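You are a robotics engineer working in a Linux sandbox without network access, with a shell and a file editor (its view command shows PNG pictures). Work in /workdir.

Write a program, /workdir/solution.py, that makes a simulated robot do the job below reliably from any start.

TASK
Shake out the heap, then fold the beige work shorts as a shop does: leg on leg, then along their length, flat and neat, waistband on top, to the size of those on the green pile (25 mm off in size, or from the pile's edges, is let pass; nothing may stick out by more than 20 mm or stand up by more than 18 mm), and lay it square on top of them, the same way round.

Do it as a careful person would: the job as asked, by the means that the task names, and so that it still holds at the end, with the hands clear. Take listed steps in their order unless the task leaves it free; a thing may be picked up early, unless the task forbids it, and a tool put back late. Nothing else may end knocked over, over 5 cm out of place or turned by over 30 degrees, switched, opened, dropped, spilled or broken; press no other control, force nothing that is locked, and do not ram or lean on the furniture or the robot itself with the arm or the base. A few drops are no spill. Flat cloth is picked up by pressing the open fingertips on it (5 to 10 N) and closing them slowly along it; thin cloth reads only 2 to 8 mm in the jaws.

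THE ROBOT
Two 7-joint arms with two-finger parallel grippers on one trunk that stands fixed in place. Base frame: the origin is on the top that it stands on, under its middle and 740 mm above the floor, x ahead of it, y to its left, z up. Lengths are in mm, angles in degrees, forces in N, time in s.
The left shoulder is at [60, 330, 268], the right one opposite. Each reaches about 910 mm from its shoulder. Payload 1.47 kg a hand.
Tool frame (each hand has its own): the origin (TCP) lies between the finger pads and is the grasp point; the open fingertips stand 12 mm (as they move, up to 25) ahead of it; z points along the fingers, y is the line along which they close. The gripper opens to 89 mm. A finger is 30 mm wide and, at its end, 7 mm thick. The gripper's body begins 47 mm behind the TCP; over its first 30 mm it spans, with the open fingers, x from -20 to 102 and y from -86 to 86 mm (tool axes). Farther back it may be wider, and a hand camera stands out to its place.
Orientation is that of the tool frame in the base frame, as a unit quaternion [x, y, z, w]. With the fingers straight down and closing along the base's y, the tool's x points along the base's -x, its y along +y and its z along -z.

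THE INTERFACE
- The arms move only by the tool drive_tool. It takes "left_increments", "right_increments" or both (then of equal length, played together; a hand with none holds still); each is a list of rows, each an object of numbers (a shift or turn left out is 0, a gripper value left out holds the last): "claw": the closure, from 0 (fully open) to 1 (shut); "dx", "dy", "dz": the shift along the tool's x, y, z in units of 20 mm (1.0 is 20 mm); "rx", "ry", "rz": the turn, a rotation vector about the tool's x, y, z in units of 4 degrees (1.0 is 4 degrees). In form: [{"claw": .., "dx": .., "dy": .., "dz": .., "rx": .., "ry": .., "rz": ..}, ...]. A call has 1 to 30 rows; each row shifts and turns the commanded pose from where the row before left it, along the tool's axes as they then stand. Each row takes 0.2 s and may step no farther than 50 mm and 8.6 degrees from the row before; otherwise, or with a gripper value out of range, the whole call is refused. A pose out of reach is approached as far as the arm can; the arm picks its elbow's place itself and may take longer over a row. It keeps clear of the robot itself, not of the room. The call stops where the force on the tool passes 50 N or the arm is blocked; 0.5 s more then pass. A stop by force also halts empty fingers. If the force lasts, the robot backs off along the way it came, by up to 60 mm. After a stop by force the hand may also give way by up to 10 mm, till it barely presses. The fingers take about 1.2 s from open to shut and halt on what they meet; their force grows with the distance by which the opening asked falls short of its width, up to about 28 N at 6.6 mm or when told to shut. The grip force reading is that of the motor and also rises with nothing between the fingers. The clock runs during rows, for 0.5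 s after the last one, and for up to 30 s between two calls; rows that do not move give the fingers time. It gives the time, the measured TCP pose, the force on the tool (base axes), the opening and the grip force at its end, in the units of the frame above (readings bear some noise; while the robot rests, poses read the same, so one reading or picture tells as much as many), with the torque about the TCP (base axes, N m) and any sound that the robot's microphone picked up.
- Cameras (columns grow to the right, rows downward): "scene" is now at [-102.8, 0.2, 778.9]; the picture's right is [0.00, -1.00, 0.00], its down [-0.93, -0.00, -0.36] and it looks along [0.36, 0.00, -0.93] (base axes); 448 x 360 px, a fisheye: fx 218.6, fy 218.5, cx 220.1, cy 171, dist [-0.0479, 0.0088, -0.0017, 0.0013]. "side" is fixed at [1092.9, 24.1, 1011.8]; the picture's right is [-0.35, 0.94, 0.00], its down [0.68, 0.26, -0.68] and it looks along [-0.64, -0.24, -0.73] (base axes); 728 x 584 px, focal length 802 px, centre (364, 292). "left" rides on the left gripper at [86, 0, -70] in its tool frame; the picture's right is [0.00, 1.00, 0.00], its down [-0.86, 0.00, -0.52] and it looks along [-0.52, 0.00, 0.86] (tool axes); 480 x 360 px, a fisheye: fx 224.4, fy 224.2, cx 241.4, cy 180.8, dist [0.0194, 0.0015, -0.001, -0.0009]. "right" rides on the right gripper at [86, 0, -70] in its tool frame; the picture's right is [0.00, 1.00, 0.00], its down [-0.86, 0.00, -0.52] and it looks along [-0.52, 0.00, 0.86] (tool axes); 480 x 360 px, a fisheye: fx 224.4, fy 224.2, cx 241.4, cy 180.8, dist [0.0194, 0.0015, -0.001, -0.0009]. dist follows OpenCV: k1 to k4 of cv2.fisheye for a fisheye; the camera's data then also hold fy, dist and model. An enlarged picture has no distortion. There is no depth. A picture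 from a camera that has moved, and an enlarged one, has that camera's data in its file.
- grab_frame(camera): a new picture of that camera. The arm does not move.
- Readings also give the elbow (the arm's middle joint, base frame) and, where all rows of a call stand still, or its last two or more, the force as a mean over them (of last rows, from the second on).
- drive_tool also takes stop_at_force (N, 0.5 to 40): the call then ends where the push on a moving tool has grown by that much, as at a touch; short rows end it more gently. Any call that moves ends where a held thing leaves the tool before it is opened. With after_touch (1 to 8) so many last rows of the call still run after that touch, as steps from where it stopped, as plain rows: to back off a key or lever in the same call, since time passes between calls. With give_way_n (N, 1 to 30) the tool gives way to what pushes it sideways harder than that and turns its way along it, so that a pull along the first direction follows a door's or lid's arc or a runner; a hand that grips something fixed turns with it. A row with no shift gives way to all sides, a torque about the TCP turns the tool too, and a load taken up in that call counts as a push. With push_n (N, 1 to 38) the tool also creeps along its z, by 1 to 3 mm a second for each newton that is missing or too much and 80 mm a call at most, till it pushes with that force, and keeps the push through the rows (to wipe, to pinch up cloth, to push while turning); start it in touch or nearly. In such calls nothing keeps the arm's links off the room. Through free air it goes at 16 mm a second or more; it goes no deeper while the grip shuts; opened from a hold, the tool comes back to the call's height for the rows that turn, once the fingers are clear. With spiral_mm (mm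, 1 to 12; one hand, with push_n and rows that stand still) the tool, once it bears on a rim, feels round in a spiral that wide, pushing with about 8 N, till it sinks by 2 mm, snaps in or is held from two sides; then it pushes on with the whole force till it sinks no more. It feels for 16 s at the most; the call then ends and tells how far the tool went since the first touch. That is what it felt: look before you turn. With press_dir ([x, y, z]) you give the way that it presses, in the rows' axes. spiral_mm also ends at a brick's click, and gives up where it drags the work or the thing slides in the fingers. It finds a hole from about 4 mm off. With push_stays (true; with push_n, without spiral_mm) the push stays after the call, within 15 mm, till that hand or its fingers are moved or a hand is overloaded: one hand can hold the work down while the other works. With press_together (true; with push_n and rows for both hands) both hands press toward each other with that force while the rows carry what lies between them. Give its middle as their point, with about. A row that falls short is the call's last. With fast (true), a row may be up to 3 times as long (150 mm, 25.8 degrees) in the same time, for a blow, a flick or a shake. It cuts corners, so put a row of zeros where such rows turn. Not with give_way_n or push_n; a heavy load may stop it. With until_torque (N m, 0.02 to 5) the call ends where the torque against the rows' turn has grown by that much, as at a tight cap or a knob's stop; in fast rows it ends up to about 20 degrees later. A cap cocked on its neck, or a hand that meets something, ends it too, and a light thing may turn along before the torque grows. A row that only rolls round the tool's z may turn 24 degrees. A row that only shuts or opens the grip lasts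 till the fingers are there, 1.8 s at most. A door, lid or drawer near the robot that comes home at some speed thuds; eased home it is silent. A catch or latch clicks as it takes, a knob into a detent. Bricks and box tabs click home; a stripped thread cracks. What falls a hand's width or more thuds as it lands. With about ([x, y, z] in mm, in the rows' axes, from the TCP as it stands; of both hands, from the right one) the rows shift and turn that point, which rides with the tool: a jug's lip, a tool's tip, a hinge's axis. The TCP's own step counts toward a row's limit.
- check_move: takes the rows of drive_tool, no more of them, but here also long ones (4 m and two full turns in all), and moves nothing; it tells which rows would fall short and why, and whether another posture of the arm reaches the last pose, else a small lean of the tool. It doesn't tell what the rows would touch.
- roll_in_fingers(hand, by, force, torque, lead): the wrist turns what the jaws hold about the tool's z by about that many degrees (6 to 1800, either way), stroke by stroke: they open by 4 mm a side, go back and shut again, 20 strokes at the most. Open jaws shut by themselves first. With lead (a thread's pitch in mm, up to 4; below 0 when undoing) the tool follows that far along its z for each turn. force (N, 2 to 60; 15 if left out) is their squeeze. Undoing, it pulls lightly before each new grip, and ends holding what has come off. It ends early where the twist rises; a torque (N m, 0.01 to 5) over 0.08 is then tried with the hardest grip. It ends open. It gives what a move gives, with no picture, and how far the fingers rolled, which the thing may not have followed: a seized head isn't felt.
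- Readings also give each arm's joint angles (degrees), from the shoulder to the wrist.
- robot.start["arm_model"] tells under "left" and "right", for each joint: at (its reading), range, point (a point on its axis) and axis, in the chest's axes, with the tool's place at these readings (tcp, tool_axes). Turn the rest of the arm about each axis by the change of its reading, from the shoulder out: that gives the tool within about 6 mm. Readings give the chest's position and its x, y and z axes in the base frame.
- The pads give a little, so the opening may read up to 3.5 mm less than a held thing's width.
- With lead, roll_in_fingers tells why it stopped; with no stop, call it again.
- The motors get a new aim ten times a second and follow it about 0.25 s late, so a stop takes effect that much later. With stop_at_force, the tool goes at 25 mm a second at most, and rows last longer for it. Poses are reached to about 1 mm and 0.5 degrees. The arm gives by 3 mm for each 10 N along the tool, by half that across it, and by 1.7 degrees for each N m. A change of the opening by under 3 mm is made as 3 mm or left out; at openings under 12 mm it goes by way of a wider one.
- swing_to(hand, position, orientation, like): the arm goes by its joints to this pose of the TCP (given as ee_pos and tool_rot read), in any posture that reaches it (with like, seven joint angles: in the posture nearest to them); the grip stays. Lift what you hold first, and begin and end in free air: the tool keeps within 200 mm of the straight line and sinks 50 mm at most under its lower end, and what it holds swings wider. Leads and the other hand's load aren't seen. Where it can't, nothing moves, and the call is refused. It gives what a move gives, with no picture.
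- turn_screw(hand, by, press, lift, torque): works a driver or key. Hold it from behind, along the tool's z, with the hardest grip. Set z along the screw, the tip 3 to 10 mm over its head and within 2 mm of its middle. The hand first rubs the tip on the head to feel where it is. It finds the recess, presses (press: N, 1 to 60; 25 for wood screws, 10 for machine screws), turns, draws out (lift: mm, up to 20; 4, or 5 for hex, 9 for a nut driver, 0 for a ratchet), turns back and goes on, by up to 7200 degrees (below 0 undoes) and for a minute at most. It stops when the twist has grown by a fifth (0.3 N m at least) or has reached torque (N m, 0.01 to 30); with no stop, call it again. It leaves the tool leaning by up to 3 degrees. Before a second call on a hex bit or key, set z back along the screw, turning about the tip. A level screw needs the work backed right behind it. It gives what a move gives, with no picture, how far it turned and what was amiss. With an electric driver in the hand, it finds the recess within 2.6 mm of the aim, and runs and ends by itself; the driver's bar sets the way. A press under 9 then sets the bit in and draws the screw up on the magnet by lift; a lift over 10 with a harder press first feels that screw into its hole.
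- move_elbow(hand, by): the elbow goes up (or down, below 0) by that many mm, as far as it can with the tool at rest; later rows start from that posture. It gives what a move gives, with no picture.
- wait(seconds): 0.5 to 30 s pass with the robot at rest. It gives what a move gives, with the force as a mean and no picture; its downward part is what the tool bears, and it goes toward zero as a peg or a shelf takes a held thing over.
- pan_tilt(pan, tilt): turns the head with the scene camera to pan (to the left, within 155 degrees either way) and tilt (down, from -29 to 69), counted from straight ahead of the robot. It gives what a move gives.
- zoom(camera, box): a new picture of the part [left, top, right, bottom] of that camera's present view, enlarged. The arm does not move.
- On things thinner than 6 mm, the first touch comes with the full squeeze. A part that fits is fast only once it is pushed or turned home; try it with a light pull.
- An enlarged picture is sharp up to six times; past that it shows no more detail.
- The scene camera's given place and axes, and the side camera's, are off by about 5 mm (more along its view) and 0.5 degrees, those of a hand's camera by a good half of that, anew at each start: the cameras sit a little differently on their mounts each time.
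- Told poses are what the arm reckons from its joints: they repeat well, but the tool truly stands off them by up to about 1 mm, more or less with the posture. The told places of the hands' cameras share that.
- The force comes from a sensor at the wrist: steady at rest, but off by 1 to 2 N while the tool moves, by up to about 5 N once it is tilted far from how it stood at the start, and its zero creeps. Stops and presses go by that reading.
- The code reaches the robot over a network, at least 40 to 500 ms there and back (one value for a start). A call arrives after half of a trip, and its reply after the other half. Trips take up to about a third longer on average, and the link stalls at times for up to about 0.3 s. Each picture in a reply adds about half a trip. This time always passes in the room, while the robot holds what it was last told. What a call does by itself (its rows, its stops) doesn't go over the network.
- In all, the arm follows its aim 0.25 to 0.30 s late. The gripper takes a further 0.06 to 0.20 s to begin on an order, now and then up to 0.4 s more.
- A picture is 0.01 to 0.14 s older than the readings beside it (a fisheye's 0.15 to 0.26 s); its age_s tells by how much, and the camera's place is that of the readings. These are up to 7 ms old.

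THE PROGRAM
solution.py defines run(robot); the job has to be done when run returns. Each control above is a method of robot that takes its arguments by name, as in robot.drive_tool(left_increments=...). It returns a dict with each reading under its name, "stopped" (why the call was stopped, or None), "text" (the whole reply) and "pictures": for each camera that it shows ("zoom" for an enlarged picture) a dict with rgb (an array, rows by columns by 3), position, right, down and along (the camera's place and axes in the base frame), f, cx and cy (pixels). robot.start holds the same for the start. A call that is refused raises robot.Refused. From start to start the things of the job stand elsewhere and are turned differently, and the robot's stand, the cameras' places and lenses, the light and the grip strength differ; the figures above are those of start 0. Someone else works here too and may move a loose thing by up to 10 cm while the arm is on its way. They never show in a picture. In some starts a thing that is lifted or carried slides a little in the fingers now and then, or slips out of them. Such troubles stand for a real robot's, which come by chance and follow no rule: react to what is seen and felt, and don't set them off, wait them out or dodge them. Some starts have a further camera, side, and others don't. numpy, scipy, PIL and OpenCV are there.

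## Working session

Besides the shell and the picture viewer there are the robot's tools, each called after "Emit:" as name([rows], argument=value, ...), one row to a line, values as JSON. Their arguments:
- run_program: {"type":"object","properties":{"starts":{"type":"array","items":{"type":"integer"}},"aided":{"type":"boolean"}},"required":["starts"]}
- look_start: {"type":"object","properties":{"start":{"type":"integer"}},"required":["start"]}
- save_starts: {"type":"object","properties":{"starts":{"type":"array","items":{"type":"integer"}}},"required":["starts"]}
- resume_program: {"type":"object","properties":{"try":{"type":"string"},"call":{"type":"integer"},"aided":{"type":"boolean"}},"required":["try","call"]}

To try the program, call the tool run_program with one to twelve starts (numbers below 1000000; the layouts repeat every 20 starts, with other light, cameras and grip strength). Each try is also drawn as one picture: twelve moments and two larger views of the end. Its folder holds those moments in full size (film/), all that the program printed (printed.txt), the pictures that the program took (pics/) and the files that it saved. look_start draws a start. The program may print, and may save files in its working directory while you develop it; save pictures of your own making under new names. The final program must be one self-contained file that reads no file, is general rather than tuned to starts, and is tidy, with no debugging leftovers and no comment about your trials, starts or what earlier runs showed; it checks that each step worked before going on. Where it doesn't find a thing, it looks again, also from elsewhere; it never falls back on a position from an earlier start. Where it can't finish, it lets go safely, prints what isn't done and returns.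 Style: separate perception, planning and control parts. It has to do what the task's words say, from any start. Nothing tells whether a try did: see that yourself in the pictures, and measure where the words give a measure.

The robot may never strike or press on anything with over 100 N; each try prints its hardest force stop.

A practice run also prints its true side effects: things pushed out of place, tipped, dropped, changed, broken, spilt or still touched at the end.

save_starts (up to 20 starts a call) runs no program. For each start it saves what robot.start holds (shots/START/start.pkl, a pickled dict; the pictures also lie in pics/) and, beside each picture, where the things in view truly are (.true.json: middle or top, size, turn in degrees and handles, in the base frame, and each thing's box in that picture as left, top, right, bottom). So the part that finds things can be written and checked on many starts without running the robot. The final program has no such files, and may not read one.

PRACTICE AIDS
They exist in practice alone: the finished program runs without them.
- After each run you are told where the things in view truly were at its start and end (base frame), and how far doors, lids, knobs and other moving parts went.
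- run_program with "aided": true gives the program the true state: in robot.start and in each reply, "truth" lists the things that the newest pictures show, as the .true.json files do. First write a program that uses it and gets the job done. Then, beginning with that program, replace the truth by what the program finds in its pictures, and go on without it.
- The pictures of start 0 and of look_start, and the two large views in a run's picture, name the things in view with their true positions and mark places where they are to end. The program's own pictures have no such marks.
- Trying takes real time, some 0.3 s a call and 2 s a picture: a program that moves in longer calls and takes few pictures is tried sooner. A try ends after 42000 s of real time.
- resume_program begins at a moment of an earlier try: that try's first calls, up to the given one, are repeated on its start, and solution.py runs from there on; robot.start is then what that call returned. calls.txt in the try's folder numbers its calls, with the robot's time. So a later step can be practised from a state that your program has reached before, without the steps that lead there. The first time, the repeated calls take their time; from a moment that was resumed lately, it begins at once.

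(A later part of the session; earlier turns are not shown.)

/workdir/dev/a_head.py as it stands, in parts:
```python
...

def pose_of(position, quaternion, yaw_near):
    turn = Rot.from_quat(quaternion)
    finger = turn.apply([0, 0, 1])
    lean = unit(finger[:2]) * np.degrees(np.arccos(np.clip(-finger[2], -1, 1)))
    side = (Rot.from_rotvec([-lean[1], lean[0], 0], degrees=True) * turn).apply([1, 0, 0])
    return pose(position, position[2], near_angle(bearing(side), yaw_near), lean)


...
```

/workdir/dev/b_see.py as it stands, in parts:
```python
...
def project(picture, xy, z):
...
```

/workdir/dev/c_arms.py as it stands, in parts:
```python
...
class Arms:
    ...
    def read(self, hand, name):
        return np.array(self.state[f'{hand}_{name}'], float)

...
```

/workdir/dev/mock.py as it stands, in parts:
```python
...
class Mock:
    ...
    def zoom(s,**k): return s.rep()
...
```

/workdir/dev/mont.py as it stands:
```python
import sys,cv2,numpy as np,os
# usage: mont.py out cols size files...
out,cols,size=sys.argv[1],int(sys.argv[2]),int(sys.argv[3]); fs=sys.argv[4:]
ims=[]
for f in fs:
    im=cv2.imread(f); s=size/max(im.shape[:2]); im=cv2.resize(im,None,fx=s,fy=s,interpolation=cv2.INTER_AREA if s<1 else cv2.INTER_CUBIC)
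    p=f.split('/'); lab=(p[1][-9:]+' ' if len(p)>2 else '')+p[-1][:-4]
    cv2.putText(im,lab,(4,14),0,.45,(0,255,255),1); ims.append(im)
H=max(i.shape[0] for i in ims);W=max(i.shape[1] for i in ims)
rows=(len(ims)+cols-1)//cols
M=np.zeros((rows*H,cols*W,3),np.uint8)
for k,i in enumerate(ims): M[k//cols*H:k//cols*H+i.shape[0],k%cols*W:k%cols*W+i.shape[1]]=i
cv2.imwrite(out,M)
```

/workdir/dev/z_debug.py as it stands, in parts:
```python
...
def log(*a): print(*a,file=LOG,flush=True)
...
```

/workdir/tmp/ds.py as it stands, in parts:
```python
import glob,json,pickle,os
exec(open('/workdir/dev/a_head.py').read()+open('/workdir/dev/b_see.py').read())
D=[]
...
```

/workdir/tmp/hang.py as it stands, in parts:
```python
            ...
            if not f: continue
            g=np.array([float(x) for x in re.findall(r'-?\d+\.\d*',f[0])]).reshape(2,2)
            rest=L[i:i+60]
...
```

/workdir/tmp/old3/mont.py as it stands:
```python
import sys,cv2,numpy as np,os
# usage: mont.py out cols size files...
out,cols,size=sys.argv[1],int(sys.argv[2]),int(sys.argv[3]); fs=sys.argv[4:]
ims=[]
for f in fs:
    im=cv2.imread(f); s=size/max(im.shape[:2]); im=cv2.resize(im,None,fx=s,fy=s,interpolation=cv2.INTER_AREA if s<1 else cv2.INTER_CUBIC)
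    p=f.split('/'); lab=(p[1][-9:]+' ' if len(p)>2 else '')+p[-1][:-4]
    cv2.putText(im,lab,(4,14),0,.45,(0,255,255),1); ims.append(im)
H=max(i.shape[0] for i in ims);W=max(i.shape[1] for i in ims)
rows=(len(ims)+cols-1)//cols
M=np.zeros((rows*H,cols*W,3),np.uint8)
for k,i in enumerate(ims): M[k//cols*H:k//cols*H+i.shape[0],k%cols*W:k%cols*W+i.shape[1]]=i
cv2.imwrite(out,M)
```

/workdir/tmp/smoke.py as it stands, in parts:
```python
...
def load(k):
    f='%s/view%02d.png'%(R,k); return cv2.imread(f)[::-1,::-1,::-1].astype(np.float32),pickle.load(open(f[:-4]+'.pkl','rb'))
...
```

```bash
cd /workdir; cat runs/058_start164/log.txt | grep -v "^t=" | cut -c1-200; ls runs/058_start164/pics/*.png; python3 dev/mont.py tmp/m.png 4 450 $(ls runs/058_start164/pics/*zoom.png | head -12)
```

```text
span 220.05380585720877
   own [[454, 269, 128], [552, 74, 4], [378, -12, 49], [366, 151, 147]] neck [355.0, -22.0, 150.0] open 0.19 top 354.0 corners [[524, -12, 31], [455, 272, 169], [353, 153, 154], [377, -77, 138]]
   own [[381, 612, 121], [496, 257, 1], [306, 398, 49], [299, 512, 132]] neck [283.0, 332.0, 144.0] open 0.2 top 348.0 corners [[510, 253, 3], [382, 617, 175], [288, 516, 139], [313, 283, 142]]
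   own [[378, 614, 121], [496, 257, 1], [305, 391, 48], [295, 512, 133]] neck [281.0, 332.0, 144.0] open 0.2 top 348.0 corners [[511, 253, 2], [380, 618, 175], [285, 517, 140], [316, 281, 141]]
   own [[374, 611, 121], [496, 257, 1], [309, 401, 48], [305, 513, 131]] neck [282.0, 338.0, 143.0] open 0.19 top 348.0 corners [[511, 253, 2], [377, 616, 175], [312, 560, 268], [310, 291, 139]]
   own [[376, 612, 121], [496, 257, 1], [308, 399, 48], [304, 513, 131]] neck [281.0, 336.0, 144.0] open 0.2 top 348.0 corners [[511, 253, 2], [379, 617, 175], [312, 560, 268], [310, 289, 140]]
   own [[377, 613, 121], [496, 257, 1], [308, 398, 48], [300, 513, 132]] neck [281.0, 335.0, 144.0] open 0.2 top 348.0 corners [[511, 253, 2], [379, 617, 175], [289, 517, 139], [312, 287, 140]]
   own [[375, 613, 49], [504, 256, 2], [314, 407, 2], [325, 520, 57]] neck [289.0, 334.0, 68.0] open 0.2 top 275.0 corners [[519, 254, 4], [376, 617, 103], [316, 567, 209], [336, 273, 60]]
   own [[385, 613, 34], [504, 256, 2], [313, 407, 1], [326, 520, 31]] neck [285.0, 338.0, 40.0] open 0.24 top 230.0 corners [[519, 254, 4], [419, 631, 63], [322, 561, 134], [296, 302, 26]]
   own [[394, 619, 38], [507, 257, 2], [309, 403, 2], [324, 503, 29]] neck [331.0, 316.0, 63.0] open 0.33 top 99.0 corners [[550, 627, 55], [393, 631, 46], [340, 283, 43], [521, 256, 6]]
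   own [[395, 618, 41], [514, 261, 2], [308, 389, 30], [341, 494, 51]] neck [371.0, 308.0, 71.0] open 0.34 top 83.0 corners [[528, 260, 7], [568, 625, 41], [395, 629, 51], [347, 285, 8]]
VIEW 1 packet t=235
   own [[395, 618, 41], [514, 261, 2], [308, 391, 23], [340, 494, 48]] neck [364.0, 311.0, 66.0] open 0.35 top 81.0 corners [[528, 260, 8], [568, 627, 36], [395, 629, 51], [344, 286, 5]]
errors near right far left strayed [-20.9 -77.3 -10.6 -10.5   0. ] 77.32474746453117
runs/058_start164/pics/147_zoom.png
runs/058_start164/pics/150_zoom.png
runs/058_start164/pics/151_zoom.png
runs/058_start164/pics/152_zoom.png
runs/058_start164/pics/154_zoom.png
runs/058_start164/pics/156_zoom.png
runs/058_start164/pics/158_zoom.png
runs/058_start164/pics/160_zoom.png
runs/058_start164/pics/162_zoom.png
runs/058_start164/pics/164_zoom.png
runs/058_start164/pics/172_left.png
runs/058_start164/pics/173_zoom.png
```

View /workdir/tmp/m.png

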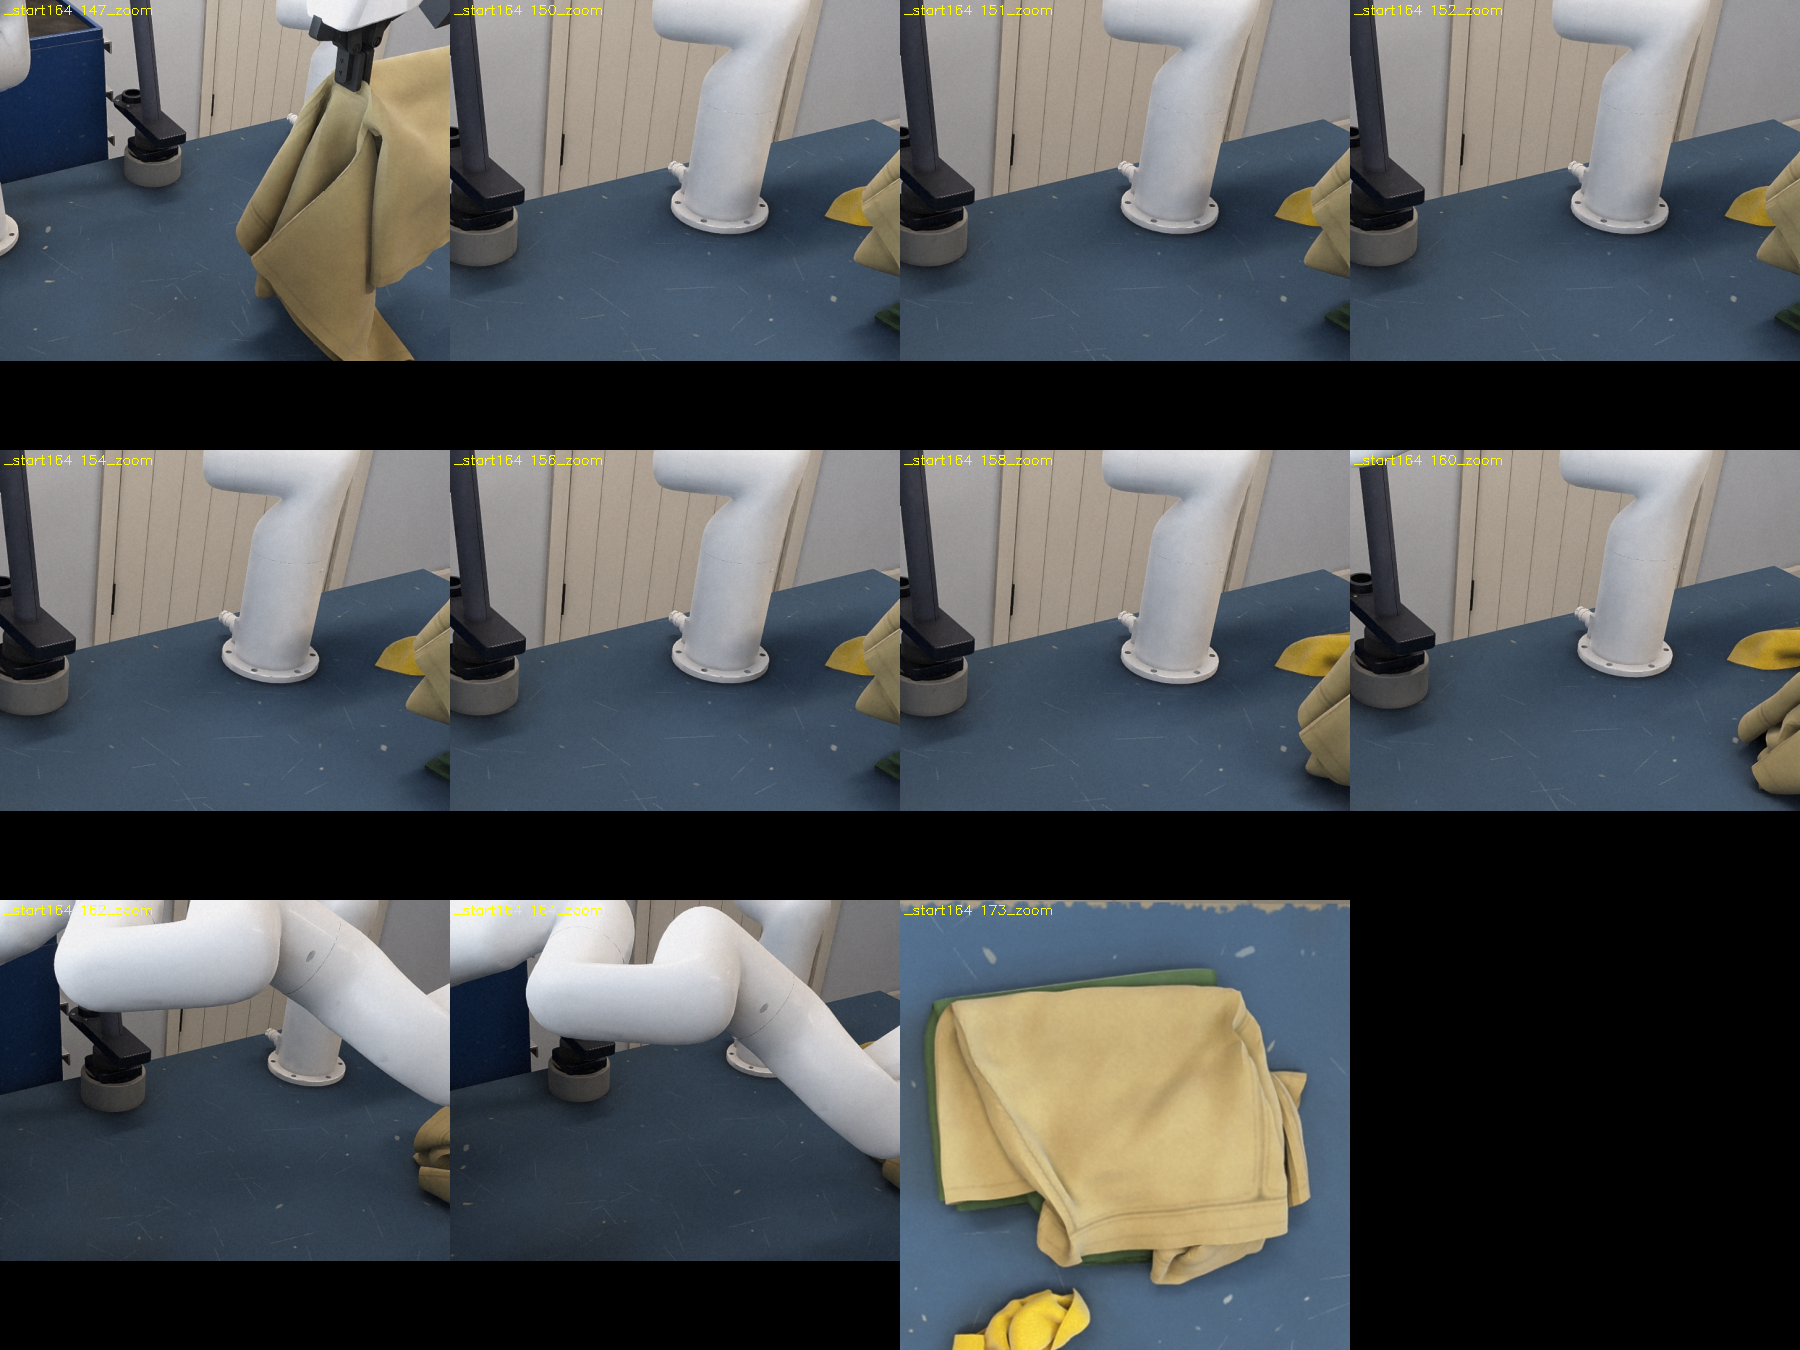

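```bash
cd /workdir; cat > tmp/f2w.py <<'E'
import sys,re,numpy as np
for r in sys.argv[1:]:
    try: L=open(r+'/log.txt').read().split('\n')
    except: continue
    for i,l in enumerate(L):
        if l.startswith('F2'):
            rest=L[i:i+70]
            j=[k for k,x in enumerate(rest) if x.startswith('span')]
            if not j: continue
            j=j[0]
            h=[x for x in L[i-4:i] if x.startswith('half right')]
            over=h and re.search(r'left \[(.*?)\]',h[0]).group(1).split()[9]
            W=[re.findall(r'[LR]\[(.*?)\] F(\[.*?\]) w([\d.]+) g(\d+)',x) for x in rest[:j] if x.startswith('t=')]
            k=[n for n,w in enumerate(W) if float(w[0][2])<15]
            if not k: continue
            k=k[0]
            err=[x for x in rest if x.startswith('errors')]
            conf=[x[12:] for x in rest[:j] if x.startswith('confirm left')]
            print(r[5:],'over',over,'open',W[k-1][0][2],'from',W[k-1][0][0],'to',W[k][0][0],W[k][0][1],'w',W[k][0][2],W[-1][0][2],'R',W[-1][1][2],rest[j][:8],'MISS' if any('MISS' in x for x in rest[:j]) else '',err and err[0].split(']')[1][:5])
E
python3 tmp/f2w.py runs/04* runs/05*
```

```text
051_start120 over 3. open 44.0 from 430, 230, 41, 11, 2, -10 to 436, 207, 28, 11, 2, -10 [-0.7  1.8  7.6] w 5.9 5.6 R 2.8 span 222   0.74
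051_start123 over 2. open 43.2 from 470, 190, 40, 9, 2, -10 to 475, 168, 28, 9, 2, -10 [0.4 1.8 4.4] w 6.4 6.0 R 3.6 span 206   10.5
051_start135 over 2. open 43.6 from 436, 225, 40, 12, 2, -10 to 443, 202, 28, 12, 3, -10 [0.5 1.2 7.6] w 4.4 4.0 R 2.3 span 234   14.4
051_start138 over -1. open 41.3 from 450, 214, 40, 7, 1, -10 to 454, 193, 28, 8, 1, -10 [-0.3  1.8  7.1] w 3.9 3.5 R 8.2 span 233   7.35
051_start139 over -0. open 40.6 from 460, 196, 40, 8, 2, -10 to 465, 175, 28, 9, 2, -10 [0.3 1.8 6. ] w 3.5 3.2 R 3.8 span 215   7.95
053_start121 over 2. open 43.2 from 438, 218, 40, 11, 2, -10 to 443, 196, 28, 11, 2, -10 [-0.4  2.3  7.1] w 4.0 3.6 R 2.5 span 205   13.3
053_start122 over 7. open 47.5 from 451, 202, 40, 12, 2, -10 to 457, 178, 28, 11, 2, -10 [-0.7  0.8  6.7] w 4.8 4.8 R 5.5 span 217   8.23
053_start124 over 12. open 52.1 from 430, 251, 40, 12, 2, -10 to 435, 224, 28, 11, 2, -10 [0.2 1.9 5.4] w 5.3 5.3 R 4.8 span 204   10.0
053_start125 over 6. open 45.2 from 432, 231, 40, 7, 1, -10 to 436, 208, 27, 7, 1, -10 [-0.7  0.7  5.9] w 4.0 6.5 R 9.5 span 212 MISS  11.3
053_start127 over 4. open 45.3 from 480, 169, 39, 12, 2, -10 to 485, 146, 28, 12, 2, -10 [-1.   0.9  6.4] w 5.7 5.7 R 3.9 span 204   2.97
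053_start128 over 13. open 52.8 from 458, 208, 40, 10, 2, -9 to 465, 180, 28, 10, 2, -10 [-0.7  0.8  7.5] w 3.6 3.6 R 2.3 span 232   19.1
053_start129 over 3. open 43.2 from 439, 225, 40, 5, 1, -10 to 442, 202, 28, 5, 2, -10 [0.7 2.3 6.7] w 4.1 4.1 R 3.5 span 203   7.60
053_start130 over 5. open 44.9 from 436, 243, 40, 12, 2, -10 to 442, 219, 27, 12, 2, -10 [-1.   1.6  7.5] w 7.6 7.2 R 4.0 span 201   8.97
053_start131 over 3. open 44.0 from 457, 206, 39, 12, 2, -10 to 463, 182, 28, 12, 2, -10 [1.9 1.2 6.8] w 4.0 3.5 R 4.0 span 205   12.2
053_start132 over 17. open 55.1 from 434, 225, 40, 6, 1, -10 to 438, 197, 28, 6, 1, -10 [-0.5  1.7  6.7] w 7.5 7.5 R 3.5 span 190   11.0
053_start133 over 4. open 45.2 from 450, 208, 40, 12, 2, -10 to 456, 184, 28, 12, 3, -10 [1.  1.7 5.1] w 3.6 3.6 R 3.6 span 217   17.2
057_start162 over 1. open 42.1 from 456, 208, 40, 13, 2, -10 to 462, 186, 31, 12, 2, -10 [-0.7  0.4  7.3] w 6.5 5.7 R 3.5 span 206   11.9
057_start163 over 1. open 42.0 from 456, 191, 40, 11, 2, -10 to 461, 170, 28, 11, 2, -10 [-0.3  2.3  6.4] w 4.1 4.1 R 4.1 span 202   13.8
057_start164 over 2. open 43.5 from 418, 236, 40, 14, 2, -10 to 425, 214, 28, 14, 3, -10 [0.6 1.4 5.3] w 8.4 7.5 R 2.4 span 220   99.5
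057_start165 over 2. open 42.8 from 426, 238, 39, 9, 2, -10 to 430, 216, 28, 9, 2, -10 [-0.6  2.   5.6] w 8.1 7.6 R 4.4 span 207   8.77
057_start167 over 5. open 46.4 from 478, 160, 40, 8, 2, -10 to 482, 137, 27, 8, 2, -10 [-0.8  1.6  6.6] w 6.0 5.5 R 3.6 span 205   8.93
057_start168 over 3. open 44.1 from 458, 195, 40, 9, 1, -10 to 461, 172, 28, 9, 2, -10 [0.7 2.5 6.3] w 7.2 6.8 R 3.4 span 204   9.01
057_start170 over 5. open 45.1 from 426, 238, 40, 12, 2, -10 to 433, 214, 27, 12, 2, -10 [-0.6  1.3  7.5] w 6.5 6.0 R 4.3 span 191   10.4
057_start171 over 3. open 44.4 from 446, 206, 40, 12, 2, -10 to 452, 183, 28, 12, 2, -10 [-0.2  2.   6.5] w 6.4 6.0 R 3.6 span 205   14.3
057_start173 over 5. open 45.2 from 442, 201, 40, 6, 1, -10 to 446, 177, 28, 6, 1, -10 [-0.3  2.4  6.7] w 7.3 6.9 R 9.6 span 220   9.59
057_start175 over 3. open 44.4 from 431, 222, 40, 14, 2, -10 to 438, 200, 28, 14, 2, -10 [-0.1  1.8  8.5] w 3.6 3.6 R 3.1 span 221   7.06
057_start176 over 5. open 45.9 from 428, 235, 40, 12, 2, -10 to 434, 211, 28, 12, 3, -10 [-0.1  1.5  6.9] w 4.7 4.7 R 3.7 span 204   4.54
057_start179 over 2. open 42.9 from 453, 200, 40, 9, 1, -10 to 458, 178, 28, 9, 1, -10 [0.4 2.1 6.7] w 3.5 3.5 R 2.3 span 232   9.60
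```

```bash
cd /workdir; cat > tmp/f2pics.py <<'E'
import sys,re,glob,json,numpy as np,cv2
exec(open('dev/a_head.py').read()); 
def log(*a): pass
exec(open('dev/b_see.py').read())
def pic(f):
    p=json.load(open(f[:-4]+'.json')); p={a:(np.array(v) if isinstance(v,list) else v) for a,v in p.items()}; p['rgb']=cv2.imread(f)[...,::-1].copy(); return p
T=[]
for r in sys.argv[1:]:
    try: L=open(r+'/log.txt').read().split('\n')
    except: continue
    f=[l for l in L if l.startswith('F2')]
    if not f: continue
    g=np.array([float(x) for x in re.findall(r'-?\d+\.\d*',f[0])]).reshape(2,2)[1]
    for fn in sorted(glob.glob(r+'/pics/*zoom.png')):
        j=json.load(open(fn[:-4]+'.json')); P=np.array(j['position'])
        if 200<P[2]<290 and np.linalg.norm(P[:2]-g+[86,0])<50:
            p=pic(fn)
            xy=np.stack(np.meshgrid(np.arange(70,-70,-.35),np.arange(60,-60,-.35),indexing='ij'),-1)+g
            uv=project(p,xy,10).astype(np.float32)
            im=cv2.remap(p['rgb'],uv[...,0],uv[...,1],cv2.INTER_CUBIC)[...,::-1].copy()
            cv2.circle(im,(171,200),3,(0,0,255),-1); cv2.putText(im,r[5:],(3,15),0,.5,(0,255,255),1); T.append(im); break
while len(T)%5: T.append(T[0]*0)
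cv2.imwrite('tmp/m.png',np.vstack([np.hstack(T[i:i+5]) for i in range(0,len(T),5)]))
E
python3 tmp/f2pics.py runs/053_* runs/057_*
```

```text
Traceback (most recent call last):
  File "/workdir/tmp/f2pics.py", line 23, in <module>
    cv2.imwrite('tmp/m.png',np.vstack([np.hstack(T[i:i+5]) for i in range(0,len(T),5)]))
                            ~~~~~~~~~^^^^^^^^^^^^^^^^^^^^^^^^^^^^^^^^^^^^^^^^^^^^^^^^^^
ValueError: need at least one array to concatenate
```

View /workdir/tmp/m.png

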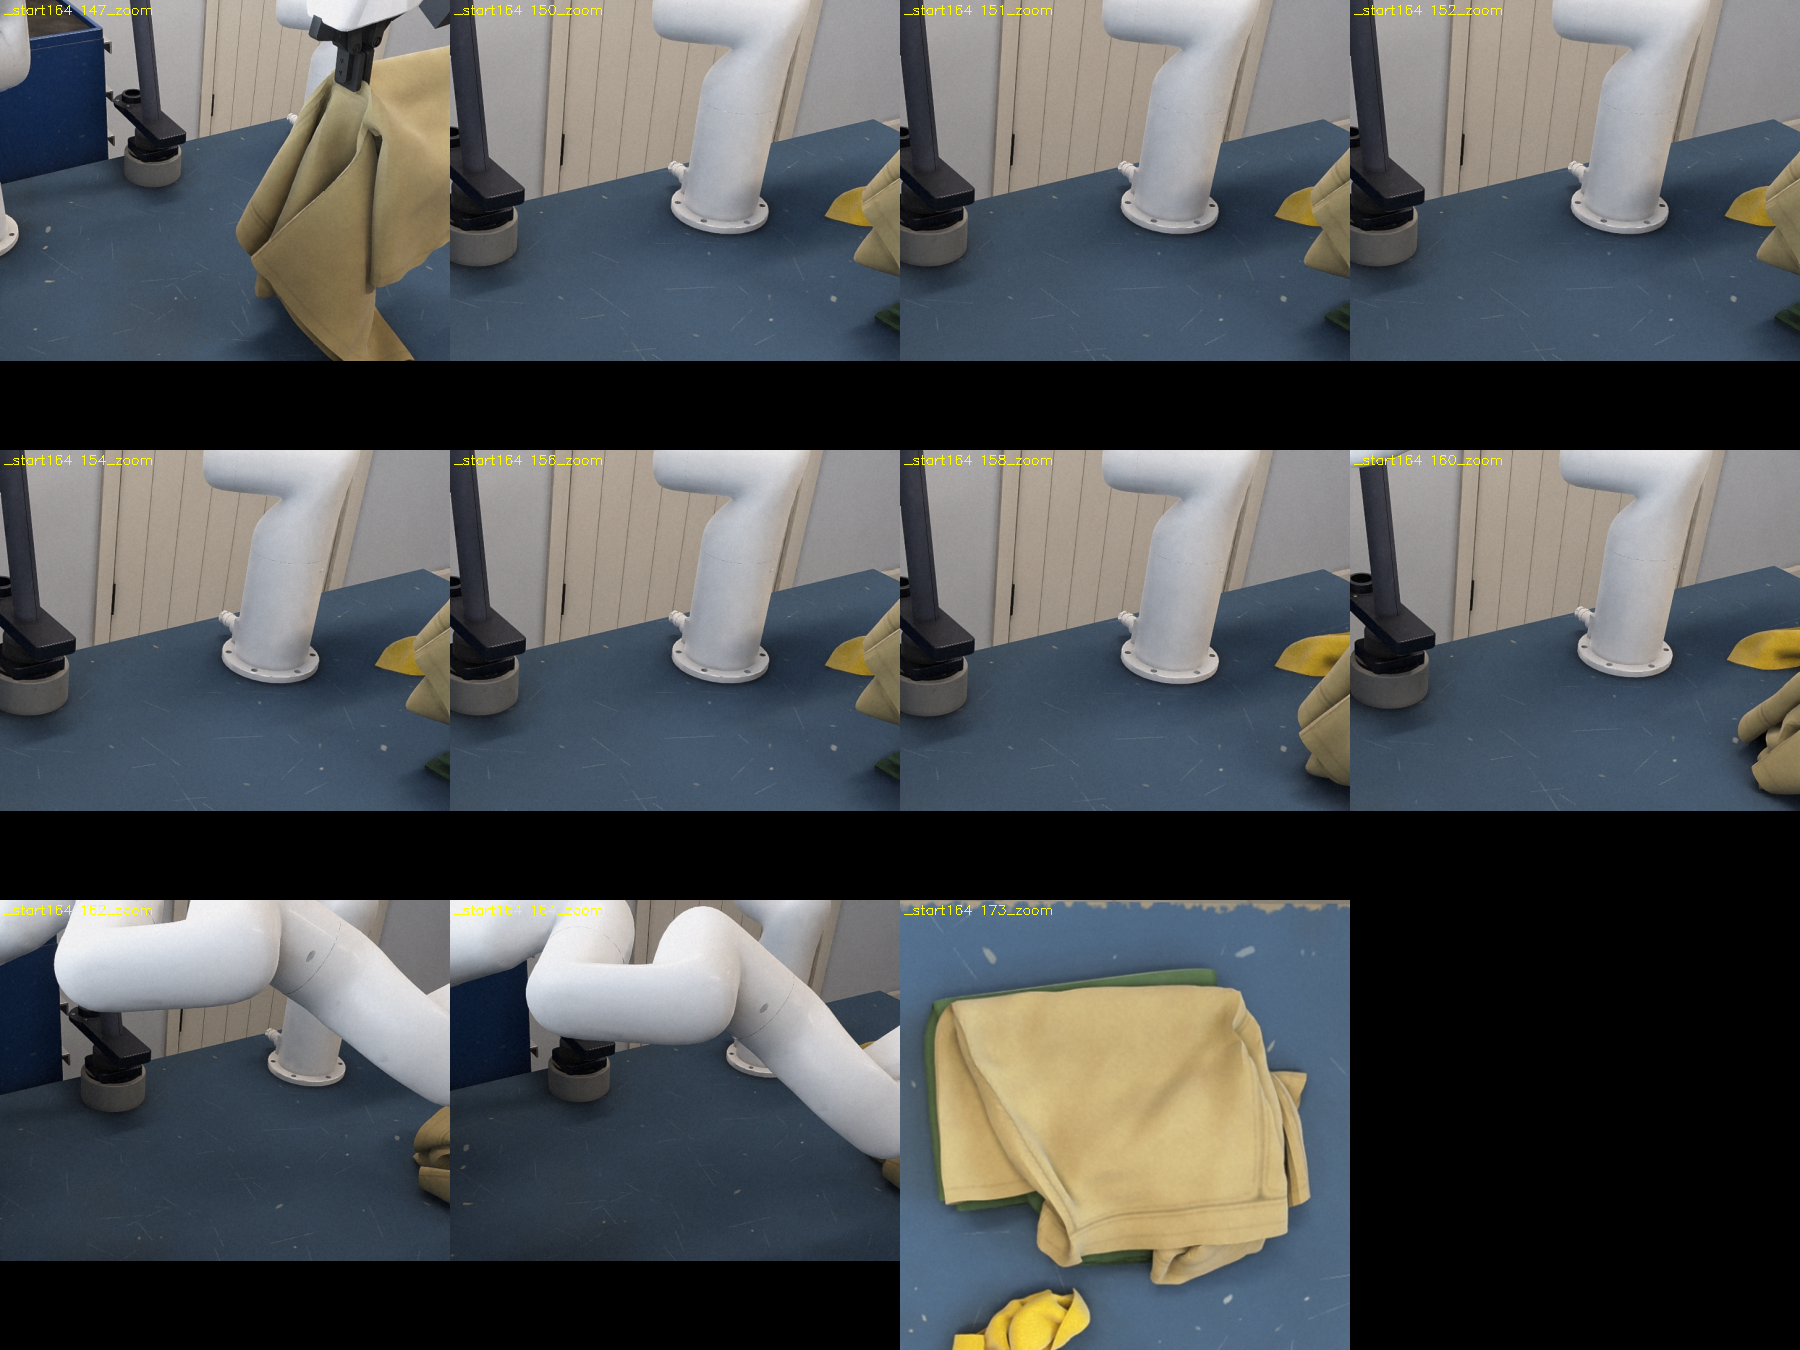

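```bash
cd /workdir; cat runs/057_start164/pics/136_zoom.json | tr -d '\n '; ls runs/057_start162/pics | wc -l; sed -i 's/np.linalg.norm(P\[:2\]-g+\[86,0\])<50/np.linalg.norm(P[:2]-g+[86,-15])<70/' tmp/f2pics.py; python3 tmp/f2pics.py runs/053_* runs/057_*
```

```text
{"position":[493.3,290.2,249.1],"right":[0.2317,-0.9577,0.1702],"down":[-0.8521,-0.1155,0.5104],"along":[-0.4692,-0.2634,-0.8429],"f":686.4,"cx":274.7,"cy":430.3,"age_s":0.214}168Traceback (most recent call last):
  File "/workdir/tmp/f2pics.py", line 23, in <module>
    cv2.imwrite('tmp/m.png',np.vstack([np.hstack(T[i:i+5]) for i in range(0,len(T),5)]))
                            ~~~~~~~~~^^^^^^^^^^^^^^^^^^^^^^^^^^^^^^^^^^^^^^^^^^^^^^^^^^
    return _nx.concatenate(arrs, 0, dtype=dtype, casting=casting)
           ~~~~~~~~~~~~~~~^^^^^^^^^^^^^^^^^^^^^^^^^^^^^^^^^^^^^^^
ValueError: need at least one array to concatenate
```

```bash
cd /workdir; sed -i 's/np.linalg.norm(P\[:2\]-g+\[86,-15\])<70/np.linalg.norm(P[:2]-g-[78,45])<30/' tmp/f2pics.py; python3 tmp/f2pics.py runs/053_* runs/057_*
```

```text
(no output)
```

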